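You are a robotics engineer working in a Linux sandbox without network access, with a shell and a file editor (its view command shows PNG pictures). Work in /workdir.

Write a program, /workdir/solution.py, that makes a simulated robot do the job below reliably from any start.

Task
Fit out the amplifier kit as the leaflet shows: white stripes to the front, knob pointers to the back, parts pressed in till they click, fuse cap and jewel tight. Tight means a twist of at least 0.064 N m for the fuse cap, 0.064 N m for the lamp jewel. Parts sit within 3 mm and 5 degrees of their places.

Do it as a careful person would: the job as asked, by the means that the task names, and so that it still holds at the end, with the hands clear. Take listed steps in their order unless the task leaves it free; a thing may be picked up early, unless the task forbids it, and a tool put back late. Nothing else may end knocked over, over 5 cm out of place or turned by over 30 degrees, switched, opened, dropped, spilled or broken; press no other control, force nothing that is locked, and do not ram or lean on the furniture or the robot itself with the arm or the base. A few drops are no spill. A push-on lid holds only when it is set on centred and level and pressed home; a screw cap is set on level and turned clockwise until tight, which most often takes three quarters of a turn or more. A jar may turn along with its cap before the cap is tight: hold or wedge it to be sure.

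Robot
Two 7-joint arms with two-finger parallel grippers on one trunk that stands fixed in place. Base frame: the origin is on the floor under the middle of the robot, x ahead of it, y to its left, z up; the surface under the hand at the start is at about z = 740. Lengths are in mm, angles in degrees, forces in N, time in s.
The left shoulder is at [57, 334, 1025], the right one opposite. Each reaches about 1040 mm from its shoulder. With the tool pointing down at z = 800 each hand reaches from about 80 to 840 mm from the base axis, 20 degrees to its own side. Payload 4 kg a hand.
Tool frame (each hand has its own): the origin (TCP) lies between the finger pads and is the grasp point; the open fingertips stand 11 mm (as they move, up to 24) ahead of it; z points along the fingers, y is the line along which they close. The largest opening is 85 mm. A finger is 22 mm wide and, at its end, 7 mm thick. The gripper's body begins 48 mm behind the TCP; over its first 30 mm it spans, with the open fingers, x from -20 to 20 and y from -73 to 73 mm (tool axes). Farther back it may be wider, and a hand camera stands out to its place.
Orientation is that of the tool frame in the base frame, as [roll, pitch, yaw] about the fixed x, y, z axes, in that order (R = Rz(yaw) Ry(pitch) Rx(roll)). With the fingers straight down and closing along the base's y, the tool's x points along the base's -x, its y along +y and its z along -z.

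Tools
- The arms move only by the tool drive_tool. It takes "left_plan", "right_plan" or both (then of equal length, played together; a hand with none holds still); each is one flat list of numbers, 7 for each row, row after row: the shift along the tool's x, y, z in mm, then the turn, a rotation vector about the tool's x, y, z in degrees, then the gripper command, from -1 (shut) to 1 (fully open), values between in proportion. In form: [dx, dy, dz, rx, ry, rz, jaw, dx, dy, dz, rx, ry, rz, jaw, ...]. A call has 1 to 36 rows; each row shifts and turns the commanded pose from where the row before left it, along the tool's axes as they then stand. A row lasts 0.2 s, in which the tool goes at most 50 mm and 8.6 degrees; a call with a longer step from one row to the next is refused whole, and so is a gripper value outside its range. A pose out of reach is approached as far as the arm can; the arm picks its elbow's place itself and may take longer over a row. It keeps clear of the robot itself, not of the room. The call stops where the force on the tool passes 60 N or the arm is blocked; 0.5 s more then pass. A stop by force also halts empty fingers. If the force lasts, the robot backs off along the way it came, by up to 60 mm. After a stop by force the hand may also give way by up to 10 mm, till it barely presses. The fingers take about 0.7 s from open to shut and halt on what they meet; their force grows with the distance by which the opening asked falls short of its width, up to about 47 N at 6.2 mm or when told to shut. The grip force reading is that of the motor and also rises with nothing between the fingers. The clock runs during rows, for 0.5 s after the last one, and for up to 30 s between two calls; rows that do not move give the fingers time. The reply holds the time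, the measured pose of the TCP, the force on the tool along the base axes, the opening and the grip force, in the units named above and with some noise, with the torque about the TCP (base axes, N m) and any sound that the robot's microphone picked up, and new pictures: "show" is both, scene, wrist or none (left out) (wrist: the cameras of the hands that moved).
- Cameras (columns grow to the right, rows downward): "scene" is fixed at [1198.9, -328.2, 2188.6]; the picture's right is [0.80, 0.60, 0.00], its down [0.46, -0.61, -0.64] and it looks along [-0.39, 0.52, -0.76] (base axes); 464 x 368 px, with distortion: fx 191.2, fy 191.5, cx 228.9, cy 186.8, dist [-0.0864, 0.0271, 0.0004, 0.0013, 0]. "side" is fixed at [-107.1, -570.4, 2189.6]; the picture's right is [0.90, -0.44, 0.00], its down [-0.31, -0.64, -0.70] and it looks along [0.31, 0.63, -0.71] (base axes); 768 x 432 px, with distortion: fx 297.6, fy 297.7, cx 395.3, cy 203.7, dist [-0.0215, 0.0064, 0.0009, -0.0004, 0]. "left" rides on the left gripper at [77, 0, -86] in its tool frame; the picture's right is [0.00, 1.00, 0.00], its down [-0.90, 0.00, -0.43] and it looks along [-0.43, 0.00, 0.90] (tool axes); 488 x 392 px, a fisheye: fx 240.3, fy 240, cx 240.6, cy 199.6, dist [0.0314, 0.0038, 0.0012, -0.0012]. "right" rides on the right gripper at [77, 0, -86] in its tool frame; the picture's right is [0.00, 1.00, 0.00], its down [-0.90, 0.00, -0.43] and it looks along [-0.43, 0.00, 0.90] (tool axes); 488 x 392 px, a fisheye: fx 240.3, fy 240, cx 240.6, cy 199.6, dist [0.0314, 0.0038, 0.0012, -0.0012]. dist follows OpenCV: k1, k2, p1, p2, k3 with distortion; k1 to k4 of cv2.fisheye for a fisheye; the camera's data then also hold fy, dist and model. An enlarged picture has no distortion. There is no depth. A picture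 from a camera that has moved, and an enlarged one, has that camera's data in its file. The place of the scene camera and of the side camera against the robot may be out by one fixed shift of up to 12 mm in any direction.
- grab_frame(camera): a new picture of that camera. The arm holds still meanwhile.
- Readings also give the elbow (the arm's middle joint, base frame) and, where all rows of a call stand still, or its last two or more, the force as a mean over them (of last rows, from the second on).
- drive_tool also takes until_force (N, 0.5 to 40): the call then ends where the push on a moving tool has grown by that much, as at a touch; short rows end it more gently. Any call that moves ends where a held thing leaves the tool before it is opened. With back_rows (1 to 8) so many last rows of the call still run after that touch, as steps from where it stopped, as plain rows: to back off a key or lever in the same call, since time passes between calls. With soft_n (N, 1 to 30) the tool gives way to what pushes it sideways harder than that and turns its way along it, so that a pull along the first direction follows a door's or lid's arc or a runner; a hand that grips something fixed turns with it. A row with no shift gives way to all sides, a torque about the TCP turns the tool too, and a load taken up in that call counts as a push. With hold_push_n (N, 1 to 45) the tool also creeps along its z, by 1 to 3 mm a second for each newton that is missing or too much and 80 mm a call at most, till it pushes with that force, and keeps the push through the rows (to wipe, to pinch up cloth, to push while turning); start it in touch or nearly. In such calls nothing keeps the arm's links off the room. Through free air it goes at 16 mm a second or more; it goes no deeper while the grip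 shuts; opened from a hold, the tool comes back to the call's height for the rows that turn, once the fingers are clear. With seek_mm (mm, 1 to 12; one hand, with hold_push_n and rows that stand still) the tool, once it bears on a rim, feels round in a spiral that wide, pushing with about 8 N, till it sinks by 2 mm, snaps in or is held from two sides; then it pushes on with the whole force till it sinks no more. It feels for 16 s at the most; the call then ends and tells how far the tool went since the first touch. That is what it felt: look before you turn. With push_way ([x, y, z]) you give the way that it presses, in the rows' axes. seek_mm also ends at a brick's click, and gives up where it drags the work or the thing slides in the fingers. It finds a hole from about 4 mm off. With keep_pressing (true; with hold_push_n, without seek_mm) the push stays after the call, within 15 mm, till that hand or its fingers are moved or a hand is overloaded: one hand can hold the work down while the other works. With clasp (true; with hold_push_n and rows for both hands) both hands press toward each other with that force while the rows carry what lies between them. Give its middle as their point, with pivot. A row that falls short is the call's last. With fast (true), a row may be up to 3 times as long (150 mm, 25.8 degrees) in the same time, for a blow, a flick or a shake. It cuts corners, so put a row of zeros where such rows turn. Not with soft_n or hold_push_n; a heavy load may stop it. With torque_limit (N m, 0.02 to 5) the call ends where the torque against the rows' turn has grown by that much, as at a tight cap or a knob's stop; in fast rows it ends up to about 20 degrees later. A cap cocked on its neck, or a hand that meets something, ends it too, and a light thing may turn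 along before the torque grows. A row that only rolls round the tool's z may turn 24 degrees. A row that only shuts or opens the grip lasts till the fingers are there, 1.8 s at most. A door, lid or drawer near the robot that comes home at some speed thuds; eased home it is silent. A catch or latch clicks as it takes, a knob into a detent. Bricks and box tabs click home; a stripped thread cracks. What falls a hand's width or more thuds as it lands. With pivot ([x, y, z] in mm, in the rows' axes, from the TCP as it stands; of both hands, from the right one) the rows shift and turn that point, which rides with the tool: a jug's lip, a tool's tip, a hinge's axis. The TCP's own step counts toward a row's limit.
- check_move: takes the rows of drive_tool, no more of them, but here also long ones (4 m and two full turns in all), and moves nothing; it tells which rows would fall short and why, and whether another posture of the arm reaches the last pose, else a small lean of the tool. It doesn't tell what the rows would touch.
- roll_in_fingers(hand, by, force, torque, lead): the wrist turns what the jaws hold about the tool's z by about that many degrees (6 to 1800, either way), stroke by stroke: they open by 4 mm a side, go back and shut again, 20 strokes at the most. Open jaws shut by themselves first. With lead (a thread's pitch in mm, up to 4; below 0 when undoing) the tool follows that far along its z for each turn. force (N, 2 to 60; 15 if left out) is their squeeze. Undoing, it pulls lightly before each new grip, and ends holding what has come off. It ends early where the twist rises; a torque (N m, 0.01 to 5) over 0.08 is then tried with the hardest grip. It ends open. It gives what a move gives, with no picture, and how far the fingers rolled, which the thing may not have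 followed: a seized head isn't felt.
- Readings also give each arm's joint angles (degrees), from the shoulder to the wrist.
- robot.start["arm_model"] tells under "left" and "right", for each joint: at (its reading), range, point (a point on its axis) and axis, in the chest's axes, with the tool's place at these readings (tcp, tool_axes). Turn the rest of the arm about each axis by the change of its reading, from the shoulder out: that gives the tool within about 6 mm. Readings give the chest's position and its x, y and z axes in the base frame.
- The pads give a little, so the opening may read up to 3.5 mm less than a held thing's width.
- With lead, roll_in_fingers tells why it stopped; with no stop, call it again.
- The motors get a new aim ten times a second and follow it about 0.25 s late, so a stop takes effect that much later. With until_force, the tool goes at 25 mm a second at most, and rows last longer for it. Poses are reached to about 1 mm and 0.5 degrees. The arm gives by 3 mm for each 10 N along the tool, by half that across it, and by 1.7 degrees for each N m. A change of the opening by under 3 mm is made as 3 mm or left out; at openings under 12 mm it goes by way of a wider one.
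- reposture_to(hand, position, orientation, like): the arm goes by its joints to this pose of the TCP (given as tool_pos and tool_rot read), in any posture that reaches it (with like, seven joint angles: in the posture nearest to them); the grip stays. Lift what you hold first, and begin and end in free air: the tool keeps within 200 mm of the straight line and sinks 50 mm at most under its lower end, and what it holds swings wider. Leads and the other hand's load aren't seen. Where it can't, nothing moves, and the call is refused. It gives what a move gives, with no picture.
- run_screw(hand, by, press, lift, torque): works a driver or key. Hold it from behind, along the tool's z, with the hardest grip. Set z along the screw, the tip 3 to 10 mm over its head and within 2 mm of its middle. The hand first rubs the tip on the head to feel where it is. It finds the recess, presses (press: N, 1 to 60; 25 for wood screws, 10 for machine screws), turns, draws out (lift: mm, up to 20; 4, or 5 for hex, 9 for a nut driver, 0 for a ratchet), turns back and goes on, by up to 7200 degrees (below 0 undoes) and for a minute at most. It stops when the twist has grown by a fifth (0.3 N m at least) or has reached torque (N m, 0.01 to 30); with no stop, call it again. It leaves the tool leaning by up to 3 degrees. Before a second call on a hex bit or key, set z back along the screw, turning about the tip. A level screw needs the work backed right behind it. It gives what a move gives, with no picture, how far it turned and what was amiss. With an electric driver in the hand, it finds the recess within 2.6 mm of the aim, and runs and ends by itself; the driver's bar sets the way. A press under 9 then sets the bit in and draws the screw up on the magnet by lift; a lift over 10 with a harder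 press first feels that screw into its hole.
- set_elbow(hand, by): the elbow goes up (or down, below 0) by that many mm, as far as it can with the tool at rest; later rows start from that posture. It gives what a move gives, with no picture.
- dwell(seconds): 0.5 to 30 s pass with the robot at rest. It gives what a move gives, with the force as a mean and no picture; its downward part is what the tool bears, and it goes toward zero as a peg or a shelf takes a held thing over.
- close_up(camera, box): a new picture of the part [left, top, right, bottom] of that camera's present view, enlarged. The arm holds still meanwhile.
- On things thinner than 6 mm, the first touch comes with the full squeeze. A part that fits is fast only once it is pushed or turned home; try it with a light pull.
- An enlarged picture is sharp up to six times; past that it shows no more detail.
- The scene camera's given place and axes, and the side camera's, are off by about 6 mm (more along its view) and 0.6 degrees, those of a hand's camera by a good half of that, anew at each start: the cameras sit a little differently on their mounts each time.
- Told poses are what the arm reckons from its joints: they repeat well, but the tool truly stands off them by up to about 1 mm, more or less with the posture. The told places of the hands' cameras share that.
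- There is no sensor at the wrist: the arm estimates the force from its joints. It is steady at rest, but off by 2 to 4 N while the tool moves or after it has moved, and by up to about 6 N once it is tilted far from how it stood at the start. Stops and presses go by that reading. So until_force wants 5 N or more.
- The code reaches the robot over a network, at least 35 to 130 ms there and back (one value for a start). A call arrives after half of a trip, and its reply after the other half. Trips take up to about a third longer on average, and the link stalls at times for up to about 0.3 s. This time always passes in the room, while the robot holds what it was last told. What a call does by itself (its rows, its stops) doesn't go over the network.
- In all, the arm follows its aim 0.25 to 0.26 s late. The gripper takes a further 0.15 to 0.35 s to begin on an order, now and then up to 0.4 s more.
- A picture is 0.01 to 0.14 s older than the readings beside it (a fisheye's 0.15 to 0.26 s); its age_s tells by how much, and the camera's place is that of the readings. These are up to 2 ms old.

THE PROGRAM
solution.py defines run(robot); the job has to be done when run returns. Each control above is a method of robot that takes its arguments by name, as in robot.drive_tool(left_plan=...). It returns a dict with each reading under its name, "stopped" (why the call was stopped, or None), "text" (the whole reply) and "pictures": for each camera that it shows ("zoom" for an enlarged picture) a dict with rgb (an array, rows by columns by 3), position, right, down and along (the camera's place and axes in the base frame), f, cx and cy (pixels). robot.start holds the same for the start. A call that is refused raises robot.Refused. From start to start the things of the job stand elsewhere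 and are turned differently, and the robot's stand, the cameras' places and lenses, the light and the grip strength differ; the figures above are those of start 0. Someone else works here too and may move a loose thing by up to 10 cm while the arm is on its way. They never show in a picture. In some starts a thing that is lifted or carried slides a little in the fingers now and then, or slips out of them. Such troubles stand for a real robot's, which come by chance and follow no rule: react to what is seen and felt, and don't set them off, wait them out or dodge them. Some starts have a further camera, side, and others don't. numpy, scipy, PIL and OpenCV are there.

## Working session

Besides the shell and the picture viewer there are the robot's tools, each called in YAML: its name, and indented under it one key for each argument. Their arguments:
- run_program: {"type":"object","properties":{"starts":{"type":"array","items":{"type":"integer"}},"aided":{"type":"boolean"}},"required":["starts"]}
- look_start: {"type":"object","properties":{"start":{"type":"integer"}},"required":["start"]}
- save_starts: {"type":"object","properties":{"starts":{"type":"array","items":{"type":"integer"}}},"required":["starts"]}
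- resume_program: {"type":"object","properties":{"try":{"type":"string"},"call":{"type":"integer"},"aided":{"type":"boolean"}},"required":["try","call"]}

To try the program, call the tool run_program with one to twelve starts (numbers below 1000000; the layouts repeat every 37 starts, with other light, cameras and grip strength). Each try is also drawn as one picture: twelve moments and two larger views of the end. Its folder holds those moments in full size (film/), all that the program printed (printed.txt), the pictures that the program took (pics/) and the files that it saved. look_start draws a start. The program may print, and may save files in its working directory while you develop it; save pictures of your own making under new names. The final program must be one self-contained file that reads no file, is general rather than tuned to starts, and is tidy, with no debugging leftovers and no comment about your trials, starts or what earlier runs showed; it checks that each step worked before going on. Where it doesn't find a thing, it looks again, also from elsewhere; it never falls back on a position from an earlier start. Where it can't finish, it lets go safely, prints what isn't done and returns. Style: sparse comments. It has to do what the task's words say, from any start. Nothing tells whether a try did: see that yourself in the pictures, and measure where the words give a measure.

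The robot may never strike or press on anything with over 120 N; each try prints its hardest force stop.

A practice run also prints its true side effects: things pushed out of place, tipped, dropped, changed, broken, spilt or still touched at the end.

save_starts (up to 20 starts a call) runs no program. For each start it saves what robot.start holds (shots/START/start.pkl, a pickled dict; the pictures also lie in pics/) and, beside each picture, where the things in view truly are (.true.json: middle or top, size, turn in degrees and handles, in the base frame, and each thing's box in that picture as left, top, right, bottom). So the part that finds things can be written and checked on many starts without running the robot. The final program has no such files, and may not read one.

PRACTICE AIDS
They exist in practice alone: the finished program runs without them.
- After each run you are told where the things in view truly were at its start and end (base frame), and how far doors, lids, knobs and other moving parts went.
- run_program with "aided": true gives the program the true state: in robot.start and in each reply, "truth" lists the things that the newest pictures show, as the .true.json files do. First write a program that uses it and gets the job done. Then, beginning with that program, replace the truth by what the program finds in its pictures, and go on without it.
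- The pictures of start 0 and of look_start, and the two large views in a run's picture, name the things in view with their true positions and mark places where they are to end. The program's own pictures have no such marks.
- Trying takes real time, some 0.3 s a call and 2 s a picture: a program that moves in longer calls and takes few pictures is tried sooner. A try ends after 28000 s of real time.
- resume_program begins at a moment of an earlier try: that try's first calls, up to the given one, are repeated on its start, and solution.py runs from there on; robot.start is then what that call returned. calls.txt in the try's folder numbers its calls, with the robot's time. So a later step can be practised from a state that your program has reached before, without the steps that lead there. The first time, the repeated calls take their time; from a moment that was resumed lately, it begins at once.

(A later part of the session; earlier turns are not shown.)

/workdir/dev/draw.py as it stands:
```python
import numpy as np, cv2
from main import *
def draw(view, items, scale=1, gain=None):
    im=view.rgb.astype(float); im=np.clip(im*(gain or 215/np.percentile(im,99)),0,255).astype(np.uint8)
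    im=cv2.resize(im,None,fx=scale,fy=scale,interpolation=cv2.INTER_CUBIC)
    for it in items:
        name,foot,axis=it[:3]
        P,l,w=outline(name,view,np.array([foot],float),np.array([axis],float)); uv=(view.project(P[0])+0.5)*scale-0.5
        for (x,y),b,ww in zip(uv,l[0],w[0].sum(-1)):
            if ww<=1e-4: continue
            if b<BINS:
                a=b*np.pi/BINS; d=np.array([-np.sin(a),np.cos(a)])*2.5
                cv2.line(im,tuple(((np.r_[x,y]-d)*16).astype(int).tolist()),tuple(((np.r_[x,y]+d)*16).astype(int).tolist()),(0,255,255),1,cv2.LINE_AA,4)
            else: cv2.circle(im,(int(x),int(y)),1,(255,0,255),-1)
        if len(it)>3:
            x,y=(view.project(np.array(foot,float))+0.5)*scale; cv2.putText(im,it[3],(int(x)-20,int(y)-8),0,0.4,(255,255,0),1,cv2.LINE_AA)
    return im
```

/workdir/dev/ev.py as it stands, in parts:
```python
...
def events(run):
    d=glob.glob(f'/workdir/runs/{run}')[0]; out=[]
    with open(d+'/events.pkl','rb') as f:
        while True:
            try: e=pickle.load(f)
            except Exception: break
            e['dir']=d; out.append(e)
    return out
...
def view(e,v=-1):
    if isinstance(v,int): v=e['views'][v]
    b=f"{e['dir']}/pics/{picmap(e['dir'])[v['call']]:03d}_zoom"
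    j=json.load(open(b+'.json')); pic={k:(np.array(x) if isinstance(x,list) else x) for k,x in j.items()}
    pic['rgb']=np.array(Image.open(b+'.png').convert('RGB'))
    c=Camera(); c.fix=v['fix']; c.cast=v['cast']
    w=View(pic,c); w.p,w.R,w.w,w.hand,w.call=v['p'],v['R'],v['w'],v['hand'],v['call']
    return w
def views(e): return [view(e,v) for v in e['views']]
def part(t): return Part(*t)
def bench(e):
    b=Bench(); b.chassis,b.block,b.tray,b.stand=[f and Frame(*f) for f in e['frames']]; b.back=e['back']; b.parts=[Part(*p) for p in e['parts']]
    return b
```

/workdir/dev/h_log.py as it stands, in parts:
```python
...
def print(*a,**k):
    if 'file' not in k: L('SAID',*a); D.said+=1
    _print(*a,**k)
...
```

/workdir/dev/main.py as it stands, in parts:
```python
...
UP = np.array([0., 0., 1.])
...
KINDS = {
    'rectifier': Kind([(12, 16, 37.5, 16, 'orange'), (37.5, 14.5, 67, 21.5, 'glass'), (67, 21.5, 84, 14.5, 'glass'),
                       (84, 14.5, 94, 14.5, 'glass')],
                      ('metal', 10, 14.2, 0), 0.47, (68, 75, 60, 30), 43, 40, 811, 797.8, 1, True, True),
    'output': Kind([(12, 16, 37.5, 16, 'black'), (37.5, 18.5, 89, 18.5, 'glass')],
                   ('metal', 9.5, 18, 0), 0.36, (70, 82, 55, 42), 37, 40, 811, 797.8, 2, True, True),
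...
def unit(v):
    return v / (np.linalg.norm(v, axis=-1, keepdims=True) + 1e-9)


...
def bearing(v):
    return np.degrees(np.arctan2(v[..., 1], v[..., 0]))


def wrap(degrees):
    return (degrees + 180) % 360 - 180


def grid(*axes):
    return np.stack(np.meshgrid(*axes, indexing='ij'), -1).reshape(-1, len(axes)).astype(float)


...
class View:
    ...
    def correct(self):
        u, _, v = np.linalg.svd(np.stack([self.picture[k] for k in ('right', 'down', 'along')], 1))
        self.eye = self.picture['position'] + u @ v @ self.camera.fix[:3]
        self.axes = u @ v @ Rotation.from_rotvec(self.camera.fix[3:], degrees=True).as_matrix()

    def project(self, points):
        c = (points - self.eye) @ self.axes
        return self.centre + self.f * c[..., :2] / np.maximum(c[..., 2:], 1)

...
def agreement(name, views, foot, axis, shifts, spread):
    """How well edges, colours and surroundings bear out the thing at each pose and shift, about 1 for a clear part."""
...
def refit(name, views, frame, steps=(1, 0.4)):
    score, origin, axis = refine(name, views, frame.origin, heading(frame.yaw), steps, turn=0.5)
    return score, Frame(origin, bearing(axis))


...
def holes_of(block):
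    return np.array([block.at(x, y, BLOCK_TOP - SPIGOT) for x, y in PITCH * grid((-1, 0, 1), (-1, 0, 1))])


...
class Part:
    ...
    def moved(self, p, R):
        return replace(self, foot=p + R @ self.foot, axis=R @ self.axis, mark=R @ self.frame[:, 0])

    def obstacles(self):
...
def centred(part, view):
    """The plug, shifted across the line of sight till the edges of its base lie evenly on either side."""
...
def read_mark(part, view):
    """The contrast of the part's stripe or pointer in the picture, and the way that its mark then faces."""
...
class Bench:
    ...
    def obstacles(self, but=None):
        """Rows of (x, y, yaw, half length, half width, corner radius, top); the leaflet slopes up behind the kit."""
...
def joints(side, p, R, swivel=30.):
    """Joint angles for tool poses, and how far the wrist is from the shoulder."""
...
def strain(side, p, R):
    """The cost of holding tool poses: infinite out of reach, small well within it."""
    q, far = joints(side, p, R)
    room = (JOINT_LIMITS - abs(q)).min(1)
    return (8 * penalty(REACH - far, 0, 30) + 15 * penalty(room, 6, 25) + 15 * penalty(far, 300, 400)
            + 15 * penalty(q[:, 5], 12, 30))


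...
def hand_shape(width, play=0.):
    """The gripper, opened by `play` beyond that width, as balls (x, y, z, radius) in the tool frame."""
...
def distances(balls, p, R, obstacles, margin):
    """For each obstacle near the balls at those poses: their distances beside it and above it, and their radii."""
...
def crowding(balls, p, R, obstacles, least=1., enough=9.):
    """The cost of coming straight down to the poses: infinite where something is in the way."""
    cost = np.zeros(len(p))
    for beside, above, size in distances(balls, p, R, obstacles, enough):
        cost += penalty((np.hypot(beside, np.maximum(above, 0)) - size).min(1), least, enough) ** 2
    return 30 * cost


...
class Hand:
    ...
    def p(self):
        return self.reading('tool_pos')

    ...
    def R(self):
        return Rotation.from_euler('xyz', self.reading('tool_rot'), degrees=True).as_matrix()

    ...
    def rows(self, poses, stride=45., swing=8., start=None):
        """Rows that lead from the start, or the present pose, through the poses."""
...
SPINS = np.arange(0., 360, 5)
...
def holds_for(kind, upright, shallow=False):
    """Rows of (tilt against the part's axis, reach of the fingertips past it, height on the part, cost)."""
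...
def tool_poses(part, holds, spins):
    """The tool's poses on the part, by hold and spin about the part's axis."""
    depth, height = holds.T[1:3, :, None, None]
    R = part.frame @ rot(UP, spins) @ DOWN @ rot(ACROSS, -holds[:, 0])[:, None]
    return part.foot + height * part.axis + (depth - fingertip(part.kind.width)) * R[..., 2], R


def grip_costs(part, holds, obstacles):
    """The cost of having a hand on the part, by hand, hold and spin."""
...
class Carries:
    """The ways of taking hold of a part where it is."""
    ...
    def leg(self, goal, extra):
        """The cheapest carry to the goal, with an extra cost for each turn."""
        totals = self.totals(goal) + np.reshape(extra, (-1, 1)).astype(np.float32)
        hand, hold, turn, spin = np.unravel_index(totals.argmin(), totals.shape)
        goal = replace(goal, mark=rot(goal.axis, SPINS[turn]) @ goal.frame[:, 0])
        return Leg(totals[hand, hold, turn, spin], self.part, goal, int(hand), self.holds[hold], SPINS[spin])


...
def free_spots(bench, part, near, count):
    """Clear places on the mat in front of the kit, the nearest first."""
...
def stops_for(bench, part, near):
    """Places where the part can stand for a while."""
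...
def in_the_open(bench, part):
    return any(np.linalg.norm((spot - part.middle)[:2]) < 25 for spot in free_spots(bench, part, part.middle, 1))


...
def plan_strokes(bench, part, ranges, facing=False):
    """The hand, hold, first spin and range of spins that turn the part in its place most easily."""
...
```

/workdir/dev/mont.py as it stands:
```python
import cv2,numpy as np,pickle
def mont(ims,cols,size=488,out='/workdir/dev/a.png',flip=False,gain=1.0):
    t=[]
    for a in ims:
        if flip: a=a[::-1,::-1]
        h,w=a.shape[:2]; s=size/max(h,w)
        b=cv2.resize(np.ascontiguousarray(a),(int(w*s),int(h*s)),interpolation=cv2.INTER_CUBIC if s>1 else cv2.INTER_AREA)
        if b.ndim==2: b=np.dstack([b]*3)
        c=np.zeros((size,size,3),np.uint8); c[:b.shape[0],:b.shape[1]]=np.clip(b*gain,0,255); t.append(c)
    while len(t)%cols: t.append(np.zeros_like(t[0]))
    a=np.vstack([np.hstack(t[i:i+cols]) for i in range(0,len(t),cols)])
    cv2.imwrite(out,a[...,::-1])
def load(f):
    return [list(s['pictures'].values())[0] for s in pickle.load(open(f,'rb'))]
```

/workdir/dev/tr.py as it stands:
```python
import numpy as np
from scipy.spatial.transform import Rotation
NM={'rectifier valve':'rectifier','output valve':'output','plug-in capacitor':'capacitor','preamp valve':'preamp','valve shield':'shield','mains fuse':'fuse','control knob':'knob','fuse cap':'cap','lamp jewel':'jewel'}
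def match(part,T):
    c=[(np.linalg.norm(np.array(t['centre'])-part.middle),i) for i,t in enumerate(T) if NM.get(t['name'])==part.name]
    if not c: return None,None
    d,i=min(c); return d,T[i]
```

```bash
cd /workdir/dev && cat > t32.py <<'E'
from ev import *
ims=[]; rows=[]
for d in sorted(glob.glob('/workdir/runs/03[04]_*')):
    for e in events(d.split('/')[-1]):
        if e['kind']=='hold' and KINDS[e['held'][0]].plug:
            v=view(e); p=part(e['held']).moved(v.p,v.R); dd,t=match(p,e['truth'])
            if dd is None or dd>25: continue
            con,m=read_mark(p,v); err=wrap(bearing(m)-t['yaw']+90); aside=wrap(t['yaw']-90-bearing(v.eye-p.foot))
            rows.append((con,err,aside,wrap(bearing(p.mark)-t['yaw']+90),wrap(bearing(m)-bearing(v.eye-p.foot))))
            if con>0.28 and abs(rows[-1][4])<28 and abs(err)>3:
                print(d[-11:],e['call'],p.name,np.round(rows[-1],1),((p.middle-t['centre'])@v.R).round(1))
                q=centred(p,v); im=draw(v,[(q.name,q.foot,q.axis)],2); u,w=(v.project(p.foot+25*UP)*2).astype(int); h=int(v.f*2*36/np.linalg.norm(v.eye-p.foot-25*UP))
                ims.append(im[max(w-h,0):w+h,max(u-h,0):u+h])
mont(ims[:8],4,350)
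r=np.array(rows); ok=(r[:,0]>0.28)
for a,b in ((0,10),(10,20),(20,28),(28,45)):
    k=ok&(abs(r[:,4])>=a)&(abs(r[:,4])<b); print(a,b,k.sum(),'rms',np.sqrt((r[k,1]**2).mean()).round(1),'max',abs(r[k,1]).max().round(1))
print('prior err pct',np.percentile(abs(r[:,3]),(50,80,90,95)))
E
python t32.py
```

```text
030_start22 620 preamp [ 1.1  3.5  6.4 -0.3 10. ] [-1.3  0.8 -0.3]
/030_start7 359 capacitor [   0.3 -124.1  126.6   -0.3    2.5] [-0.5  0.2 -0.1]
034_start13 135 output [ 0.7 -4.5 30.9  3.1 26.5] [-0.5  0.7 -0.6]
034_start13 310 output [ 0.7 -6.2 32.9  1.6 26.7] [-0.8  0.8 -5.5]
034_start20 137 rectifier [ 0.3 -3.5 15.   0.3 11.5] [0.3 0.2 0.3]
034_start20 206 output [  0.4 -82.4  88.7   0.4   6.3] [ 0.3 -0.3 -0.1]
/034_start6 896 output [  1.   -3.6 -21.5   1.2 -25.1] [ 0.   0.3 -0. ]
0 10 120 rms 13.6 max 124.1
10 20 104 rms 1.0 max 3.5
20 28 27 rms 1.9 max 6.2
28 45 17 rms 28.6 max 117.7
prior err pct [ 0.69  2.32  5.29 10.56]
```

View /workdir/dev/a.png

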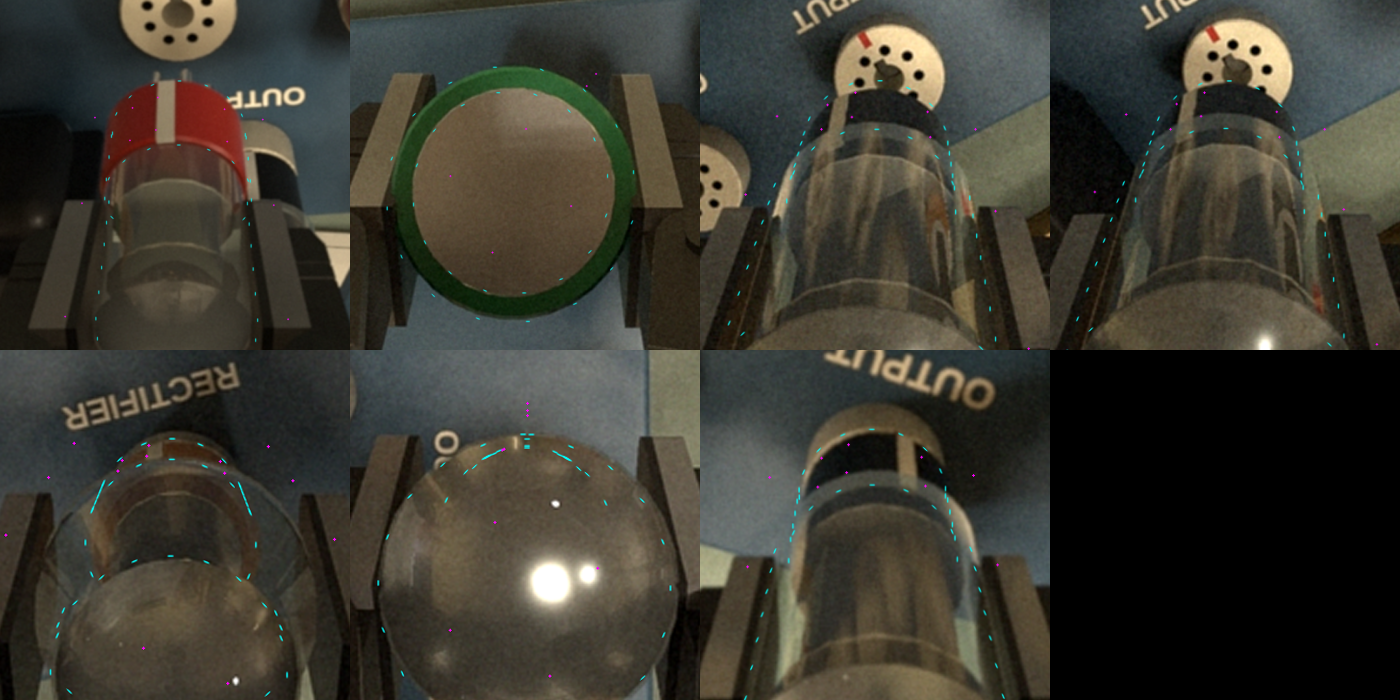

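```bash
cd /workdir/dev && cat > t33.py <<'E'
from ev import *
import main
C=main.centred; rows=[]
for d in sorted(glob.glob('/workdir/runs/03[04]_*')):
    for e in events(d.split('/')[-1]):
        if e['kind']=='hold' and KINDS[e['held'][0]].plug:
            v=view(e); p=part(e['held']).moved(v.p,v.R); dd,t=match(p,e['truth'])
            if dd is None or dd>25: continue
            aside=wrap(t['yaw']-90-bearing(v.eye-p.foot))
            off=np.degrees(np.arccos(unit(v.eye-p.foot-25*UP)@p.axis))
            if abs(aside)>34: continue
            q=C(p,v); s=(q.foot-p.foot); r=[]
            main.centred=lambda a,b:a
            for k in (0,1):
                con,m=read_mark(replace(p,foot=p.foot+k*s),v); r+=[con,wrap(bearing(m)-t['yaw']+90)]
            rows.append((*r,aside,off,p.foot[2]<815,s@v.R[:,1],list(KINDS).index(p.name),wrap(bearing(p.mark)-t['yaw']+90),hash(d)%1000*2+v.hand))
r=np.array(rows); np.save('/tmp/r.npy',r)
for seated in (0,1):
  for n in range(4):
    k=(r[:,0]>0.28)&(r[:,2]>0.28)&(r[:,6]==seated)&(r[:,8]==n)&(r[:,5]>8)
    print('seated' if seated else 'hover',list(KINDS)[n],k.sum(),*[f'{t} rms {np.sqrt((x**2).mean()):.1f} max {abs(x).max():.1f} |' for t,x in (('plain',r[k,1]),('centred',r[k,3]),('avg',(r[k,1]+r[k,3])/2),('prior',r[k,9]))])
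E
python t33.py
cat > t34.py <<'E'
from ev import *
from collections import defaultdict
S=defaultdict(list)
for d in sorted(glob.glob('/workdir/runs/03[04]_*')):
    for e in events(d.split('/')[-1]):
        if e['kind']=='aim':
            v=view(e); p=part(e['held']).moved(v.p,v.R); dd,t=match(p,e['truth'])
            if dd is not None and dd>25: t=None
            sh=grid(np.arange(-1.5,1.6,0.5),np.arange(-1.5,1.6,0.5),np.arange(-4,22,0.5))
            W=sh[:,:2]@v.R[:,:2].T-sh[:,2:]*p.axis
            sc=np.zeros(len(sh))
            for z in np.arange(-4,22,2):
                k=(sh[:,2]>=z)&(sh[:,2]<z+2); base=-z*p.axis
                sc[k]=agreement(p.name,[v],(p.foot+base)[None],p.axis[None],W[k]-base,0.4)[0]
            k=sc.argmax(); other=sc[abs(sh[:,2]-sh[k,2])>5].max()
            true=(p.middle-t['centre'])@p.axis if t else np.nan
            S[p.name].append((sh[k,2],true,sc[k],other,int(d.split('start')[1]),e['call']))
for n,a in S.items():
    a=np.array(a); err=a[:,0]-np.nan_to_num(a[:,1]); print(n,len(a),'bias %.1f rms %.1f'%(np.median(err),np.sqrt((err**2).mean())),'score pct',np.percentile(a[:,2],(0,10,50)),'n slid',(a[:,1]>3).sum())
    print('   bad',[tuple(x.round(1).tolist()) for x in a[abs(err)>3][:7]])
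E
python t34.py
```

```text
hover rectifier 13 plain rms 3.3 max 9.8 | centred rms 0.6 max 1.4 | avg rms 1.7 max 5.1 | prior rms 2.8 max 7.0 |
hover output 26 plain rms 1.9 max 4.4 | centred rms 2.0 max 6.2 | avg rms 1.5 max 4.1 | prior rms 2.5 max 7.2 |
hover capacitor 27 plain rms 1.6 max 3.7 | centred rms 0.7 max 1.2 | avg rms 0.9 max 1.9 | prior rms 2.0 max 5.3 |
hover preamp 55 plain rms 1.9 max 4.8 | centred rms 1.0 max 3.5 | avg rms 1.2 max 3.0 | prior rms 2.3 max 8.9 |
seated rectifier 17 plain rms 2.8 max 9.6 | centred rms 1.1 max 3.5 | avg rms 1.7 max 5.5 | prior rms 4.6 max 10.3 |
seated output 38 plain rms 1.5 max 3.0 | centred rms 1.3 max 5.1 | avg rms 1.1 max 2.7 | prior rms 8.4 max 18.0 |
seated capacitor 30 plain rms 1.5 max 2.8 | centred rms 0.5 max 1.1 | avg rms 0.9 max 1.9 | prior rms 3.9 max 11.8 |
seated preamp 59 plain rms 1.7 max 3.6 | centred rms 0.8 max 2.9 | avg rms 1.1 max 2.7 | prior rms 2.6 max 10.6 |
rectifier 16 bias 0.8 rms 1.4 score pct [0.31 0.37 0.47] n slid 0
   bad [(-2.5, 0.7, 0.3, 0.2, 18.0, 184.0)]
output 31 bias 1.7 rms 3.5 score pct [0.5  0.64 0.76] n slid 1
   bad [(3.5, -0.2, 0.7, 0.7, 30.0, 222.0), (5.0, -1.3, 0.7, 0.5, 30.0, 258.0), (9.0, 0.4, 0.7, 0.7, 31.0, 211.0), (6.5, 0.6, 0.7, 0.6, 6.0, 235.0), (4.0, 0.1, 0.6, 0.6, 0.0, 128.0), (9.0, 0.6, 0.5, 0.5, 13.0, 136.0), (-0.5, 5.5, 0.7, 0.6, 13.0, 311.0)]
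capacitor 32 bias 2.2 rms 2.4 score pct [0.35 0.58 0.74] n slid 0
   bad [(3.5, 0.4, 0.7, 0.5, 22.0, 298.0), (3.5, 0.1, 0.7, 0.6, 15.0, 177.0), (3.5, -0.1, 0.7, 0.5, 15.0, 205.0), (4.0, 0.6, 0.7, 0.6, 20.0, 360.0), (6.0, 0.2, 0.4, 0.3, 35.0, 226.0)]
preamp 63 bias 2.4 rms 3.2 score pct [0.34 0.58 0.76] n slid 2
   bad [(3.0, -0.1, 0.7, 0.6, 22.0, 368.0), (4.0, 0.0, 0.9, 0.7, 22.0, 398.0), (3.5, 0.1, 0.9, 0.6, 25.0, 432.0), (3.5, -0.1, 0.7, 0.6, 25.0, 466.0), (3.0, -0.4, 0.9, 0.8, 25.0, 502.0), (3.0, -0.2, 0.7, 0.5, 30.0, 499.0), (4.0, 0.8, 0.9, 0.8, 31.0, 552.0)]
shield 65 bias 2.5 rms 9.7 score pct [0.13 0.2  0.35] n slid 0
   bad [(17.0, -2.5, 0.3, 0.3, 18.0, 1858.0), (7.0, -3.8, 0.2, 0.2, 18.0, 1889.0), (4.0, 0.3, 0.5, 0.4, 22.0, 720.0), (5.0, 0.4, 0.4, 0.4, 22.0, 746.0), (5.0, -0.2, 0.4, 0.4, 22.0, 775.0), (3.5, -0.1, 0.3, 0.3, 25.0, 618.0), (4.0, -0.3, 0.3, 0.3, 25.0, 675.0)]
fuse 17 bias 3.6 rms 12.8 score pct [0.55 0.62 0.79] n slid 0
   bad [(-3.5, 0.3, 0.8, 0.5, 31.0, 868.0), (20.0, 0.5, 0.7, 0.5, 4.0, 2766.0), (21.0, 0.3, 1.1, 0.5, 7.0, 910.0), (4.5, -0.0, 0.6, 0.6, 0.0, 449.0), (3.5, -0.1, 1.0, 0.7, 13.0, 876.0), (21.0, -0.2, 0.8, 0.5, 15.0, 405.0), (21.5, -0.9, 0.8, 0.6, 15.0, 413.0)]
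cap 18 bias 2.0 rms 3.0 score pct [0.83 0.97 1.18] n slid 0
   bad [(10.0, nan, 1.1, 0.9, 4.0, 2794.0)]
jewel 16 bias 2.2 rms 3.7 score pct [0.61 0.63 0.81] n slid 0
   bad [(4.0, nan, 1.0, 0.7, 0.0, 594.0), (6.0, nan, 0.6, 0.6, 20.0, 948.0), (10.5, nan, 0.7, 0.7, 23.0, 649.0), (3.5, nan, 1.0, 0.8, 4.0, 864.0)]
knob 64 bias 2.0 rms 2.4 score pct [0.24 0.35 0.46] n slid 0
   bad [(4.5, 0.1, 0.4, 0.4, 18.0, 2374.0), (3.5, -0.1, 0.4, 0.3, 25.0, 1123.0), (3.5, 0.2, 0.4, 0.3, 31.0, 1276.0), (4.0, nan, 0.5, 0.4, 4.0, 4704.0), (3.0, -0.3, 0.6, 0.5, 0.0, 769.0), (3.5, nan, 0.5, 0.4, 20.0, 1262.0), (6.0, nan, 0.4, 0.4, 20.0, 1309.0)]
```

```bash
cd /workdir/runs && grep "mark preamp (" 034_start13/log.txt | cut -c1-120; awk '/LEG shield/{f=1} /LEG fuse/{exit} f' 034_start13/log.txt | grep -v "took\|reach \|hold_=5\|hold_=4 " | cut -c1-125 | awk '{$2="";print}' | head -75
```

```text
 473  807.5  mark preamp (-90, -4) 1 err [ 0.7 -0.4 -0.2] tilt 0/0 dyaw 1 wanted -0.4
 497  852.2  mark preamp (-30, -4) 1 err [ 0.3 -0.4 -0.2] tilt 0/0 dyaw 0 wanted -0.2
 545  938.0  mark preamp (30, -4) 1 err [ 0.9 -0.5 -0.2] tilt 0/0 dyaw -0 wanted 0.3
 650 1148.3  mark preamp (90, -4) 1 err [ 0.4 -0.5 -0.2] tilt 0/0 dyaw 0 wanted -0.7
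650  LEG shield [ 671. -438. 786.] R [ 0. 20. 64.] spin 330.0 cost 0 ('shield', -90, -4) 1055
661  aim [ 0.13 -0.19] fresh 2 err [ 0.7 -0.4 0.1] tilt 0/0
664  drive until=8 [442.8 -50.4 879. ] F [-0.5 1.8 -1.3] w 36.4 the force on the tool changed by as much as w
665  drive hold_=10 seek_=3 [443.1 -48.2 865.3] F [-2.3 -0.5 1.9] w 36.4 it sank and bears again, or is held from
666  set_in True off [-0.3 1. 1.6]
667  drive hold_=25 [442.4 -48.4 863.4] F [-6.7 -3.6 24.3] w 36.4 snap
670  DONE ('shield', -90, -4)
670  LEG shield [ 660. -373. 786.] R [ 0. 20. 64.] spin 40.0 cost 2 ('shield', -30, -4) 1113
681  aim [ 0.12 -0.1 ] fresh 3 err [-0.1 0.1 0. ] tilt 0/0
684  drive until=8 [502.5 -57. 878.1] F [-1.1 -0.1 -0.2] w 36.7 the force on the tool changed by as much as w
685  drive hold_=10 seek_=3 [499. -57.2 878.1] F [-1.6 0.4 -0.8] w 36.7 it sank and bears again, or is held from
686  set_in True off [-2.8 -0.9 15.1]
687  drive hold_=25 [499.3 -56.9 878. ] F [-7.8 -5.4 26.2] w 36.7
688  drive hold_=35 [499.2 -56.6 874.8] F [-10.2 -4.7 33.7] w 36.7
689  drive hold_=45 [499.6 -56.5 858.4] F [-11.4 -6. 47.5] w 36.7
690  drive hold_=45 [499.7 -56.2 858.2] F [-13.4 -9.1 44.9] w 36.7
691  drive [500.4 -57. 858.4] F [-1.5 -1.3 1.1] w 36.7 the force on the tool passed its limit at 63
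692  SAID shield: it does not click
692  RECOVER
699  set_in True off [ 0.7 -0.1 -15.5]
708  chassis True Frame(origin=array([532.53, -55.96, 0. ]), yaw=np.float64(-6.729990743630214))
714  examine shield 0.00->1.16 [ 661. -373.3 786. ] [0. 0. 1.] err [-0. -0.3 -0. ] tilt 0/0
714  LEG shield [ 617. -514. 786.] R [ 0. 20. 64.] spin 40.0 cost 2 ('shield', -30, -4) 1214
724  aim [ 0.14 -0.04] fresh 3 err [0. 0.6 0.4] tilt 0/0
727  drive until=8 [502.5 -57.1 877.5] F [-1.7 0.8 -0.7] w 35.5 the force on the tool changed by as much as w
728  drive hold_=10 seek_=3 [502.2 -56.9 876.8] F [-4.6 2.4 -0.8] w 35.5 it sank and bears again, or is held from
729  set_in True off [ 0.7 -0.3 8.7]
730  drive hold_=25 [501.7 -55.4 862.5] F [-9.1 -0.7 25.2] w 35.5 snap
733  DONE ('shield', -30, -4)
733  LEG shield [ 682. -503. 786.] R [ 0. 20. 64.] spin 40.0 cost 2 ('shield', 30, -4) 1280
743  !!!! thud
743  drive [ 594.1 -180.1 984.7] F [-1.3 -0.4 -1.4] w 0.0 thud the held thing left the tool; the commanded p
743  SAID shield: the right hand was stopped: stopped in row 13 (right hand): the held thing left the tool; the comman
743  RECOVER
751  chassis True Frame(origin=array([532.53, -55.96, 0. ]), yaw=np.float64(-6.729990743630214))
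757  search ['shield'] 2
770  examine shield 0.94->1.23 [ 638.8 -284.5 758.5] [ 0.51 -0.86 0. ] err [-0.2 -0.5 -0.5] tilt 90/90
770  LEG shield [ 661. -373. 786.] R [ 0. 20. 64.] spin 20.0 cost 2 ('shield', 30, -4) 1324
781  aim [ 0.21 -0.08] fresh 3 err [-0.2 0.1 0.1] tilt 0/0
784  drive until=8 [561.6 -62.5 864.6] F [-2.6 0.6 1. ] w 36.0 the force on the tool changed by as much as w
784  set_in True off [-0.4 0.7 1.6]
785  drive hold_=25 [561.2 -62.6 863.5] F [-9.4 -1.5 24.5] w 36.0 snap
788  DONE ('shield', 30, -4)
788  LEG shield [ 639. -285. 758.] R [-72. 8.33 64. ] spin 180.0 cost 18 stop [ 600. -270. 740.] [0. 0. 1.] 13
795  drive [ 654.8 -309.7 838. ] F [ 0.2 -1.1 -0.8] w 0.0 the held thing left the tool; the commanded p
795  SAID shield: the right hand was stopped: stopped in row 5 (right hand): the held thing left the tool; the command
795  RECOVER
804  board tray True Frame(origin=array([ 606.4, -448.8, 0. ]), yaw=np.float64(9.500000000499998))
810  search ['shield'] 2
823  examine shield 1.05->1.09 [ 719.1 -240.8 758.5] [ 0.42 -0.91 0. ] err [ 0.1 -0.8 -0.5] tilt 90/90
823  LEG shield [ 719. -241. 758.] R [-72. 5.55 64. ] spin 185.0 cost 19 stop [ 600. -270. 740.] [0. 0. 1.] 14
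837  drive until=8 [ 595. -286.4 810.8] F [ 0. -2.9 1.8] w 36.7 the force on the tool changed by as much as w
837  set_in True off [ 0.8 -0.2 1.5]
845  examine shield 0.00->1.19 [ 599.7 -270. 780. ] [0. 0. 1.] err [ 0.7 -1. 0. ] tilt 0/0
845  LEG shield [ 600. -270. 780.] R [ 0. 20. 64.] spin 40.0 cost 2 ('shield', 90, -4) 1442
855  aim [0.19 0.02] fresh 2 err [-0.2 -0.4 0.4] tilt 0/0
858  drive until=8 [621.5 -69.9 877.7] F [-3. 1.7 0.2] w 36.7 the force on the tool changed by as much as w
859  drive hold_=10 seek_=3 [621.9 -73.2 877.1] F [-1.6 1.6 0. ] w 36.7 pop it sank and bears again, or is held f
860  set_in True off [ 1. -1.8 13.9]
861  drive hold_=25 [623.4 -73.9 875.2] F [-5.4 -3.4 22.8] w 36.7
862  drive hold_=35 [621.7 -71.2 851.2] F [-10.5 -0.8 30. ] w 36.7 snap
865  DONE ('shield', 90, -4)
```

```bash
cd /workdir/runs && sed -n 960,985p 034_start20/calls.txt | cut -c1-260; grep "mark rectifier" 034_start20/log.txt | cut -c1-130; echo; grep -m3 -A3 "survey" 034_start0/log.txt | cut -c1-330;  grep -B3 -m2 "no grip" 034_start0/log.txt | cut -c1-150; echo; head -12 034_start6/log.txt | cut -c1-330; grep "examine rect" 034_start6/log.txt | awk '$6!~/x/' | cut -c1-130 | grep -v "no truth"
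```

```text
960 1717.3 s drive_tool
961 1718.5 s drive_tool
962 1719.9 s drive_tool
963 1721.2 s drive_tool
964 1722.4 s drive_tool
965 1724.0 s drive_tool
966 1725.2 s drive_tool
967 1726.4 s drive_tool
968 1728.6 s drive_tool
969 1729.9 s drive_tool
970 1731.2 s drive_tool
971 1732.8 s drive_tool
972 1734.0 s drive_tool
973 1735.2 s drive_tool
974 1737.0 s drive_tool
975 1738.3 s drive_tool
976 1739.5 s drive_tool
977 1741.1 s drive_tool
978 1742.3 s drive_tool
979 1743.5 s drive_tool
980 1744.9 s drive_tool
981 1746.2 s drive_tool
982 1747.4 s drive_tool
983 1748.8 s drive_tool
984 1750.0 s drive_tool
985 1751.2 s drive_tool
 122  204.5  mark rectifier None 5 err [-0.2 -0.   0.5] tilt 0/0 dyaw -0 
 148  249.9  mark rectifier (-72, 64) 1 err [ 0.  -0.2 -0.2] tilt 0/0 dyaw 0 wanted -3.8
 164  270.4  mark rectifier (-72, 64) 1 err [ 0.  -0.2 -0.2] tilt 0/0 dyaw -0 wanted -3.6
 179  292.1  mark rectifier (-72, 64) 1 err [ 0.  -0.2 -0.2] tilt 0/0 dyaw 0 wanted -3.9
 194  315.4  mark rectifier (-72, 64) 1 err [ 0.  -0.2 -0.2] tilt 0/0 dyaw 0 wanted -3.9

  94  200.2 survey [558.  22.]-90 [648. 347.]4 [ 647. -301.]1 missing [] fus:1.53 out:1.17 pre:1.15 out:1.04 rec:1.00 pre:0.98 pre:0.98 cap:0.97 shi:1.28 shi:1.24 kno:1.10 kno:1.09 jew:1.07 kno:1.05 kno:1.04 cap:1.01 shi:0.90 shi:0.86 cap:1.40 pre_L:1.22 back 780 236
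  94  200.2 LEG rectifier [713. 352. 797.] L [ 0. 20. 68.] spin 0.0 cost 0 ('rectifier', -72, 64) 236
  98  211.3   reach rectifier 1.34 moved [0.5 0.  0. ] err [ 0.8 -0.3  0.5] tilt 0/0 dyaw 5
 101  217.1   took w 42.4
 311  577.7    drive hold_=5 [555.9  -7.1 862.5] F [-0.3  1.4  4.4] w 26.7  
 316  583.7  mark preamp (30, -4) 1 err [-1.4 -0.  -0.2] tilt 0/0 dyaw 0 wanted 0.2
 316  583.7 DONE ('preamp', 30, -4)
 316  583.7 SAID preamp: no grip reaches it
 316  583.7 RECOVER
 322  591.2  chassis True Frame(origin=array([557.9 ,  21.92,   0.  ]), yaw=np.float64(-90.48019508778029))
 329  606.5  examine preamp 0.00->1.31 [567.3 530.2 754.4] [-0.98  0.18 -0.03] err [-0.7  0.2  0.4] tilt 92/92
 329  606.5 SAID preamp: no grip reaches it

  41   63.3    reposture right [ 457.96   -3.1  1014.41]
  82  148.0  search ['rectifier', 'output', 'capacitor', 'preamp'] 16
  90  196.2  examine output 1.05->0.49 [ 453.2 -259.2  814.5] [-0.19 -0.98  0.  ] no truth
 100  218.7  examine preamp 0.82->1.30 [493.4 253.3 754.4] [ 0.1  -0.99 -0.03] err [0.4 0.3 0.4] tilt 92/92
 107  235.3  examine output 0.68->1.04 [730.5 318.8 758.5] [-0.09  1.    0.  ] err [ 0.5 -2.2  0.5] tilt 90/90
 114  249.2  examine preamp 0.68->0.32 [334.8 530.2 754.4] [ 0.75 -0.66 -0.03] no truth
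 121  265.5  examine output 0.63->0.39 [676.2 149.1 806.8] [0. 0. 1.] err [ 0.2  0.1 11.8] tilt 0/0 dyaw -0
 129  285.6  examine preamp 0.62->0.60 [540.5 277.7 793.5] [0. 0. 1.] err [-3.5 -3.3 12.5] tilt 0/0 dyaw 2
 135  292.1  examine capacitor 0.62->0.66 [610.8 280.7 794.5] [0. 0. 1.] err [ 0.8 -0.3 12.5] tilt 0/0
 142  301.9  examine rectifier 0.58->0.30 [790.7 548.1 760. ] [ 0.07 -0.99  0.1 ] no truth
 153  332.2  examine rectifier 0.55->0.12 [ 452.5 -290.6  848. ] [0. 0. 1.] no truth
 162  349.8  examine capacitor 0.53->1.24 [610.5 148.2 782.5] [0. 0. 1.] err [ 0.5 -0.8  0.5] tilt 0/0 dyaw -0
 208  426.0  examine rectifier 0.54->0.40 [674.6 212.3 809.5] [0. 0. 1.] err [-1.4 -2.7 12.5] tilt 0/0 dyaw -1
 716 1296.9  examine rectifier 0.44->0.85 [676.  215.  797.5] [0. 0. 1.] err [-0.  -0.   0.5] tilt 0/0 dyaw -1
 771 1396.2  examine rectifier 0.59->0.89 [676.3 214.4 797.5] [0. 0. 1.] err [ 0.3 -0.6  0.5] tilt 0/0 dyaw -0
```

```bash
cd /workdir/dev && grep -m1 survey ../runs/034_start6/log.txt | cut -c1-300; cat > t35.py <<'E'
from ev import *
E=events('034_start6'); s=[e for e in E if e['kind']=='survey'][0]; b=bench(s)
V=views(s)[12:22]
for v in V: v.camera.fix=s['fixes'][v.hand][0]; v.correct()
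print([ (v.hand,v.call) for v in V], b.block, [(h[0].round(2)) for h in s['fixes']])
near=V[-2:]
print(refit('block',near,b.block,(4,2,1,0.4)), refit('block',near,b.block))
ims=[draw(v,[('preamp',h,UP) for h in holes_of(b.block)],1) for v in near]
E=events('034_start0'); s=[e for e in E if e['kind']=='state' and e['call']>=329][0]; b=bench(s)
p=[p for p in b.parts if p.name=='preamp' and not p.home][0]; print(p, b.back, in_the_open(b,p), free_spots(b,p,p.middle,2))
c=Carries(p,b.obstacles(p)); print(c.costs.min((1,2)), c.holds[:3])
for stop in stops_for(b,p,p.foot): print(stop.foot.round(),c.leg(stop,0).cost,end='; ')
mont(ims,2,600)
E
python t35.py
```

```text
 178  390.1 survey [ 551. -118.]79 [611. 208.]-0 [ 604. -455.]87 missing ['rectifier', 'output', 'capacitor', 'preamp'] fus:1.23 shi:1.26 shi:1.25 kno:1.14 jew:1.13 kno:1.11 shi:1.10 cap:1.04 kno:0.98 kno:0.94 shi:0.92 pre_L:1.30 out_L:1.04 cap:1.24 back 759 450
[(1, 50), (1, 54), (1, 57), (1, 60), (1, 63), (0, 69), (0, 73), (0, 76), (0, 79), (0, 82)] Frame(origin=array([610.7, 207.9,   0. ]), yaw=np.float64(-0.14999999985001788)) [array([-1.03, -2.44, -8.04,  0.16, -0.23,  0.24]), array([ 2.82, -3.26,  9.82, -0.36, -0.69, -0.15])]
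(np.float32(0.9352265), Frame(origin=array([610.3, 214.7,   0. ]), yaw=np.float64(0.04999999994998212))) (np.float32(0.5439963), Frame(origin=array([610.7, 207.9,   0. ]), yaw=np.float64(-0.1499999998500179)))
Part(name='preamp', foot=array([602.71, 523.83, 755.5 ]), axis=array([-0.98,  0.18, -0.03]), mark=None, home=None, fast=False, score=np.float32(1.3090522), failures=()) 779.6358675306965 True [array([560., 540., 740.]), array([440., 540., 740.])]
[3.14  inf] [[90.    6.53 50.    3.03]
 [96.    6.53 50.    3.03]
 [84.    6.53 50.    3.03]]
[587. 276. 745.] inf; [582. 342. 745.] inf; [577. 408. 745.] inf; [652. 281. 745.] inf; [648. 347. 745.] inf; [643. 413. 745.] inf; [718. 286. 745.] inf; [713. 352. 745.] inf; [708. 418. 745.] inf; 
```

View /workdir/dev/a.png

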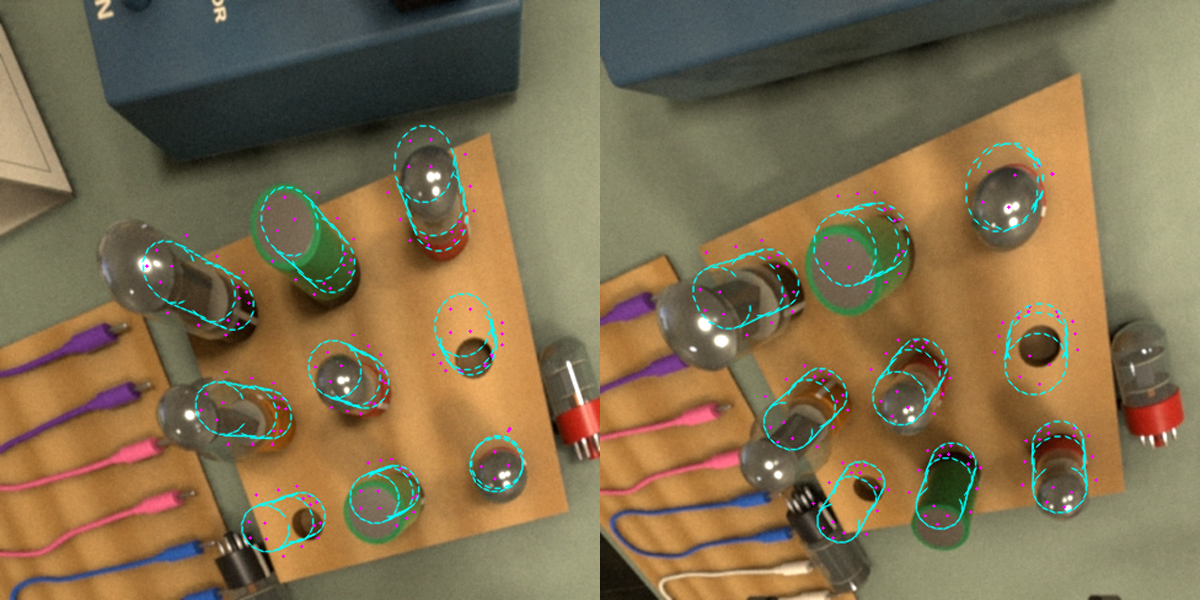

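```bash
cd /workdir/dev && cat > t36.py <<'E'
from ev import *
E=events('034_start0'); s=[e for e in E if e['kind']=='state' and e['call']>=329][0]; b=bench(s)
p=[p for p in b.parts if p.name=='preamp' and not p.home][0]
H=holds_for(p.kind,False); H=H[(H[:,2]==50)&(H[:,1]>4)&(H[:,1]<7)]; ob=b.obstacles(p)
P,R=tool_poses(p,H,SPINS)
for h,pp,RR in zip(H,P,R):
    if abs(h[0]) not in (48,60,72,78,84): continue
    k=RR[:,2,2].argmin(); q,far=joints(1,pp[k][None],RR[k][None])
    print(h,SPINS[k],'strain',strain(1,pp[k][None],RR[k][None]),'crowd',crowding(hand_shape(27,8),pp[k][None],RR[k][None],ob),q.round(),far.round())
t=time.time(); c=Carries(p,ob); print(time.time()-t, sorted(set(c.holds[np.isfinite(c.costs.min((0,2))),0])))
t=time.time(); c.leg(stops_for(b,p,p.foot)[0],0); print(time.time()-t)
E
python t36.py
```

```text
[-84.     4.35  50.     4.36] 180.0 strain [inf] crowd [0.] [[ -49.   51.  -40.   96.   41.   41. -179.]] [499.]
[-84.     6.53  50.     3.03] 180.0 strain [inf] crowd [0.63] [[ -48.   52.  -39.   96.   42.   40. -179.]] [499.]
[-78.     4.35  50.     4.36] 180.0 strain [inf] crowd [0.1] [[-52.  50. -40. 102.  45.  31. 179.]] [471.]
[-78.     6.53  50.     3.03] 180.0 strain [inf] crowd [1.97] [[-52.  50. -40. 102.  45.  31. 179.]] [471.]
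[-72.     4.35  50.     4.36] 180.0 strain [inf] crowd [0.52] [[-56.  50. -41. 107.  50.  22. 176.]] [444.]
[-72.     6.53  50.     3.03] 180.0 strain [inf] crowd [4.42] [[-56.  50. -41. 107.  51.  22. 175.]] [445.]
[-60.     4.35  50.     4.36] 180.0 strain [inf] crowd [3.23] [[-63.  51. -40. 117. 109.   6. 123.]] [397.]
[-60.     6.53  50.     3.03] 180.0 strain [inf] crowd [12.53] [[-62.  51. -40. 116. 110.   6. 122.]] [398.]
[-48.     4.35  50.     4.36] 180.0 strain [9.64] crowd [8.53] [[ -68.   56.  -37.  123. -154.   18.   35.]] [363.]
[-48.     6.53  50.     3.03] 180.0 strain [9.46] crowd [22.1] [[ -68.   56.  -37.  123. -154.   18.   35.]] [364.]
[48.    4.35 50.    4.36] 0.0 strain [9.64] crowd [8.53] [[ -68.   56.  -37.  123. -154.   18. -145.]] [363.]
[48.    6.53 50.    3.03] 0.0 strain [9.46] crowd [22.1] [[ -68.   56.  -37.  123. -154.   18. -145.]] [364.]
[60.    4.35 50.    4.36] 0.0 strain [inf] crowd [3.23] [[-63.  51. -40. 117. 109.   6. -57.]] [397.]
[60.    6.53 50.    3.03] 0.0 strain [inf] crowd [12.53] [[-62.  51. -40. 116. 110.   6. -58.]] [398.]
[72.    4.35 50.    4.36] 0.0 strain [2.84] crowd [0.52] [[-56.  50. -41. 107.  50.  22.  -4.]] [444.]
[72.    6.53 50.    3.03] 0.0 strain [2.95] crowd [4.42] [[-56.  50. -41. 107.  51.  22.  -5.]] [445.]
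[78.    4.35 50.    4.36] 0.0 strain [0.] crowd [0.1] [[-52.  50. -40. 102.  45.  31.  -1.]] [471.]
[78.    6.53 50.    3.03] 0.0 strain [0.] crowd [1.97] [[-52.  50. -40. 102.  45.  31.  -1.]] [471.]
[84.    4.35 50.    4.36] 0.0 strain [0.] crowd [0.] [[-49.  51. -40.  96.  41.  41.   1.]] [499.]
[84.    6.53 50.    3.03] 0.0 strain [0.] crowd [0.63] [[-48.  52. -39.  96.  42.  40.   1.]] [499.]
0.23125910758972168 [np.float64(72.0), np.float64(78.0), np.float64(84.0), np.float64(90.0), np.float64(96.0), np.float64(102.0), np.float64(108.0), np.float64(114.0), np.float64(120.0)]
0.02175116539001465
```

```bash
cd /workdir/dev && cat > t37.py <<'E'
from ev import *
def clear(balls,p,R,obs):
    out=[]
    for row in obs:
        for beside,above,size in distances(balls,p,R,[row],12):
            d=np.hypot(beside,np.maximum(above,0))-size
            lowmask=((p[:,:,None]+R@balls[:,:3].T)[:,2]-balls[:,3]).min(0)<row[6]+12
            out.append((round(float(d.min()),1),np.round(row[:2]).tolist(),round(float(row[6])),balls[lowmask][d.min(0).argmin()].round().tolist()))
    return sorted(out)[:3]
for run,call in (('034_start20',953),('034_start15',0)):
    E=events(run); S=[e for e in E if e['kind']=='state' and any(p[0]=='jewel' and p[4] and not p[5] for p in e['parts'])]; b=bench(S[0])
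    p=[p for p in b.parts if p.name=='jewel'][0]; ob=b.obstacles(p)
    i,hold,spin,sweep=plan_strokes(b,p,(20,30,45,60,90,120)); print(run,p.foot,i,hold,spin,sweep)
    P,R=(x[0] for x in tool_poses(p,hold[None],np.linspace(spin,spin-sweep,4)))
    print(P,joints((1,-1)[i],P,R)[1],joints((1,-1)[i],P,R)[0].round()[0])
    for k in range(4): print(clear(hand_shape(24,8),P[k:k+1],R[k:k+1],ob))
    H=holds_for(p.kind,True); c=grip_costs(p,H,ob)
    for h,cc in zip(H,c.transpose(1,0,2)):
        if np.isfinite(cc).any(): print(h[:2],[(int(a),int(SPINS[s]),int(cc[a,s])) for a,s in zip(*np.nonzero(cc<60))][:14]) if run.endswith('20') else 0
E
python t37.py
```

```text
034_start20 [811.61  27.78 799.  ] 0 [-20.     5.04  10.     9.88] 355.0 30.0
[[805.18  28.35 826.76]
 [805.37  29.46 826.76]
 [805.76  30.52 826.76]
 [806.32  31.49 826.76]] [710.29 705.61 704.81 707.92] [ 18.  71. -32.  30.  40.  65. -31.]
[(4.5, [715.0, -120.0], 796, [-11.0, 16.0, 24.0, 0.0]), (6.0, [750.0, 36.0], 872, [-8.0, -12.0, -68.0, 13.0]), (8.1, [812.0, 28.0], 812, [0.0, 16.0, 24.0, 0.0])]
[(4.2, [734.0, -32.0], 876, [-8.0, 56.0, -68.0, 13.0]), (4.5, [715.0, -120.0], 796, [-11.0, 16.0, 24.0, 0.0]), (5.2, [750.0, 36.0], 872, [-8.0, 12.0, -68.0, 13.0])]
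[(4.3, [750.0, 36.0], 872, [-12.0, 14.0, -42.0, 7.0]), (4.5, [715.0, -120.0], 796, [-11.0, 16.0, 24.0, 0.0]), (4.8, [734.0, -32.0], 876, [-8.0, 56.0, -68.0, 13.0])]
[(3.3, [750.0, 36.0], 872, [-8.0, 34.0, -68.0, 13.0]), (4.5, [715.0, -120.0], 796, [-11.0, 16.0, 24.0, 0.0]), (8.1, [812.0, 28.0], 812, [0.0, 16.0, 24.0, 0.0])]
[-24.     4.41] [(0, 0, 31), (0, 355, 36)]
[-20.     5.04] [(0, 325, 13), (0, 330, 10), (0, 335, 10), (0, 340, 12), (0, 345, 10), (0, 350, 7), (0, 355, 7)]
[20.    5.04] [(0, 165, 17), (0, 170, 9), (0, 175, 7)]
[24.    4.41] [(0, 175, 50), (0, 180, 45)]
034_start15 [781.24 182.61 799.  ] 0 [-12.     6.35  10.     6.72] 380.0 60.0
[[777.8  181.36 826.2 ]
 [777.58 182.61 826.2 ]
 [777.8  183.86 826.2 ]
 [778.44 184.96 826.2 ]] [687.53 678.11 677.35 685.36] [  5.  66. -33.  42.  40.  70. -49.]
[(4.5, [685.0, 35.0], 796, [-11.0, 16.0, 24.0, 0.0]), (8.1, [781.0, 183.0], 812, [0.0, -16.0, 24.0, 0.0]), (10.3, [720.0, 191.0], 872, [-8.0, -34.0, -68.0, 13.0])]
[(4.5, [685.0, 35.0], 796, [-11.0, 16.0, 24.0, 0.0]), (8.1, [781.0, 183.0], 812, [0.0, 16.0, 24.0, 0.0]), (14.3, [720.0, 191.0], 872, [-12.0, -14.0, -42.0, 7.0])]
[(4.5, [685.0, 35.0], 796, [-11.0, 16.0, 24.0, 0.0]), (8.1, [781.0, 183.0], 812, [0.0, 16.0, 24.0, 0.0]), (11.2, [704.0, 123.0], 876, [-8.0, 56.0, -68.0, 13.0])]
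[(4.5, [685.0, 35.0], 796, [-11.0, 16.0, 24.0, 0.0]), (8.1, [781.0, 183.0], 812, [0.0, 16.0, 24.0, 0.0]), (8.9, [720.0, 191.0], 872, [-8.0, 34.0, -68.0, 13.0])]
```

```bash
cd /workdir/dev && cat > t38.py <<'E'
from ev import *
last=None
for e in events('034_start13'):
    if e['call']>490:
        t=[(t['centre'],t['yaw'],t['tilt']) for t in e['truth'] if 'preamp' in t['name'] and abs(t['centre'][0]-502)<5 and abs(t['centre'][1]+56)<5]
        if t and t!=last: print(e['call'],e['kind'],t); last=t
E
python t38.py; cat ../runs/034*/log.txt | grep drive | grep -o " w [0-9.]* [a-z, ]*" | sed 's/ w [0-9.]* //; s/the .*//; s/it sank.*//' | sort | uniq -c; sed -n 684,700p ../runs/034_start13/calls.txt | tr '\n' ';'
```

```text
494 state [([502.0, -56.0, 835.0], -5.0, 0)]
497 mark [([502.0, -56.0, 834.0], -7.0, 0)]
708 state [([502.0, -57.0, 833.0], -6.0, 0)]
737 reach [([502.0, -57.0, 834.0], 7.0, 0)]
888 reach [([502.0, -56.0, 834.0], 7.0, 0)]
    528  
     11 pop 
    141 snap 
      2 thud 
684 1218.9 s drive_tool;685 1224.2 s drive_tool;686 1226.4 s drive_tool;687 1228.6 s drive_tool;688 1230.8 s drive_tool;689 1233.0 s drive_tool;690 1235.2 s drive_tool;691 1236.5 s drive_tool;692 1238.7 s drive_tool;693 1240.1 s drive_tool;694 1243.1 s drive_tool;695 1243.2 s check_move;696 1248.0 s drive_tool;697 1249.2 s drive_tool;698 1251.4 s drive_tool;699 1253.8 s drive_tool;700 1255.2 s drive_tool;
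```

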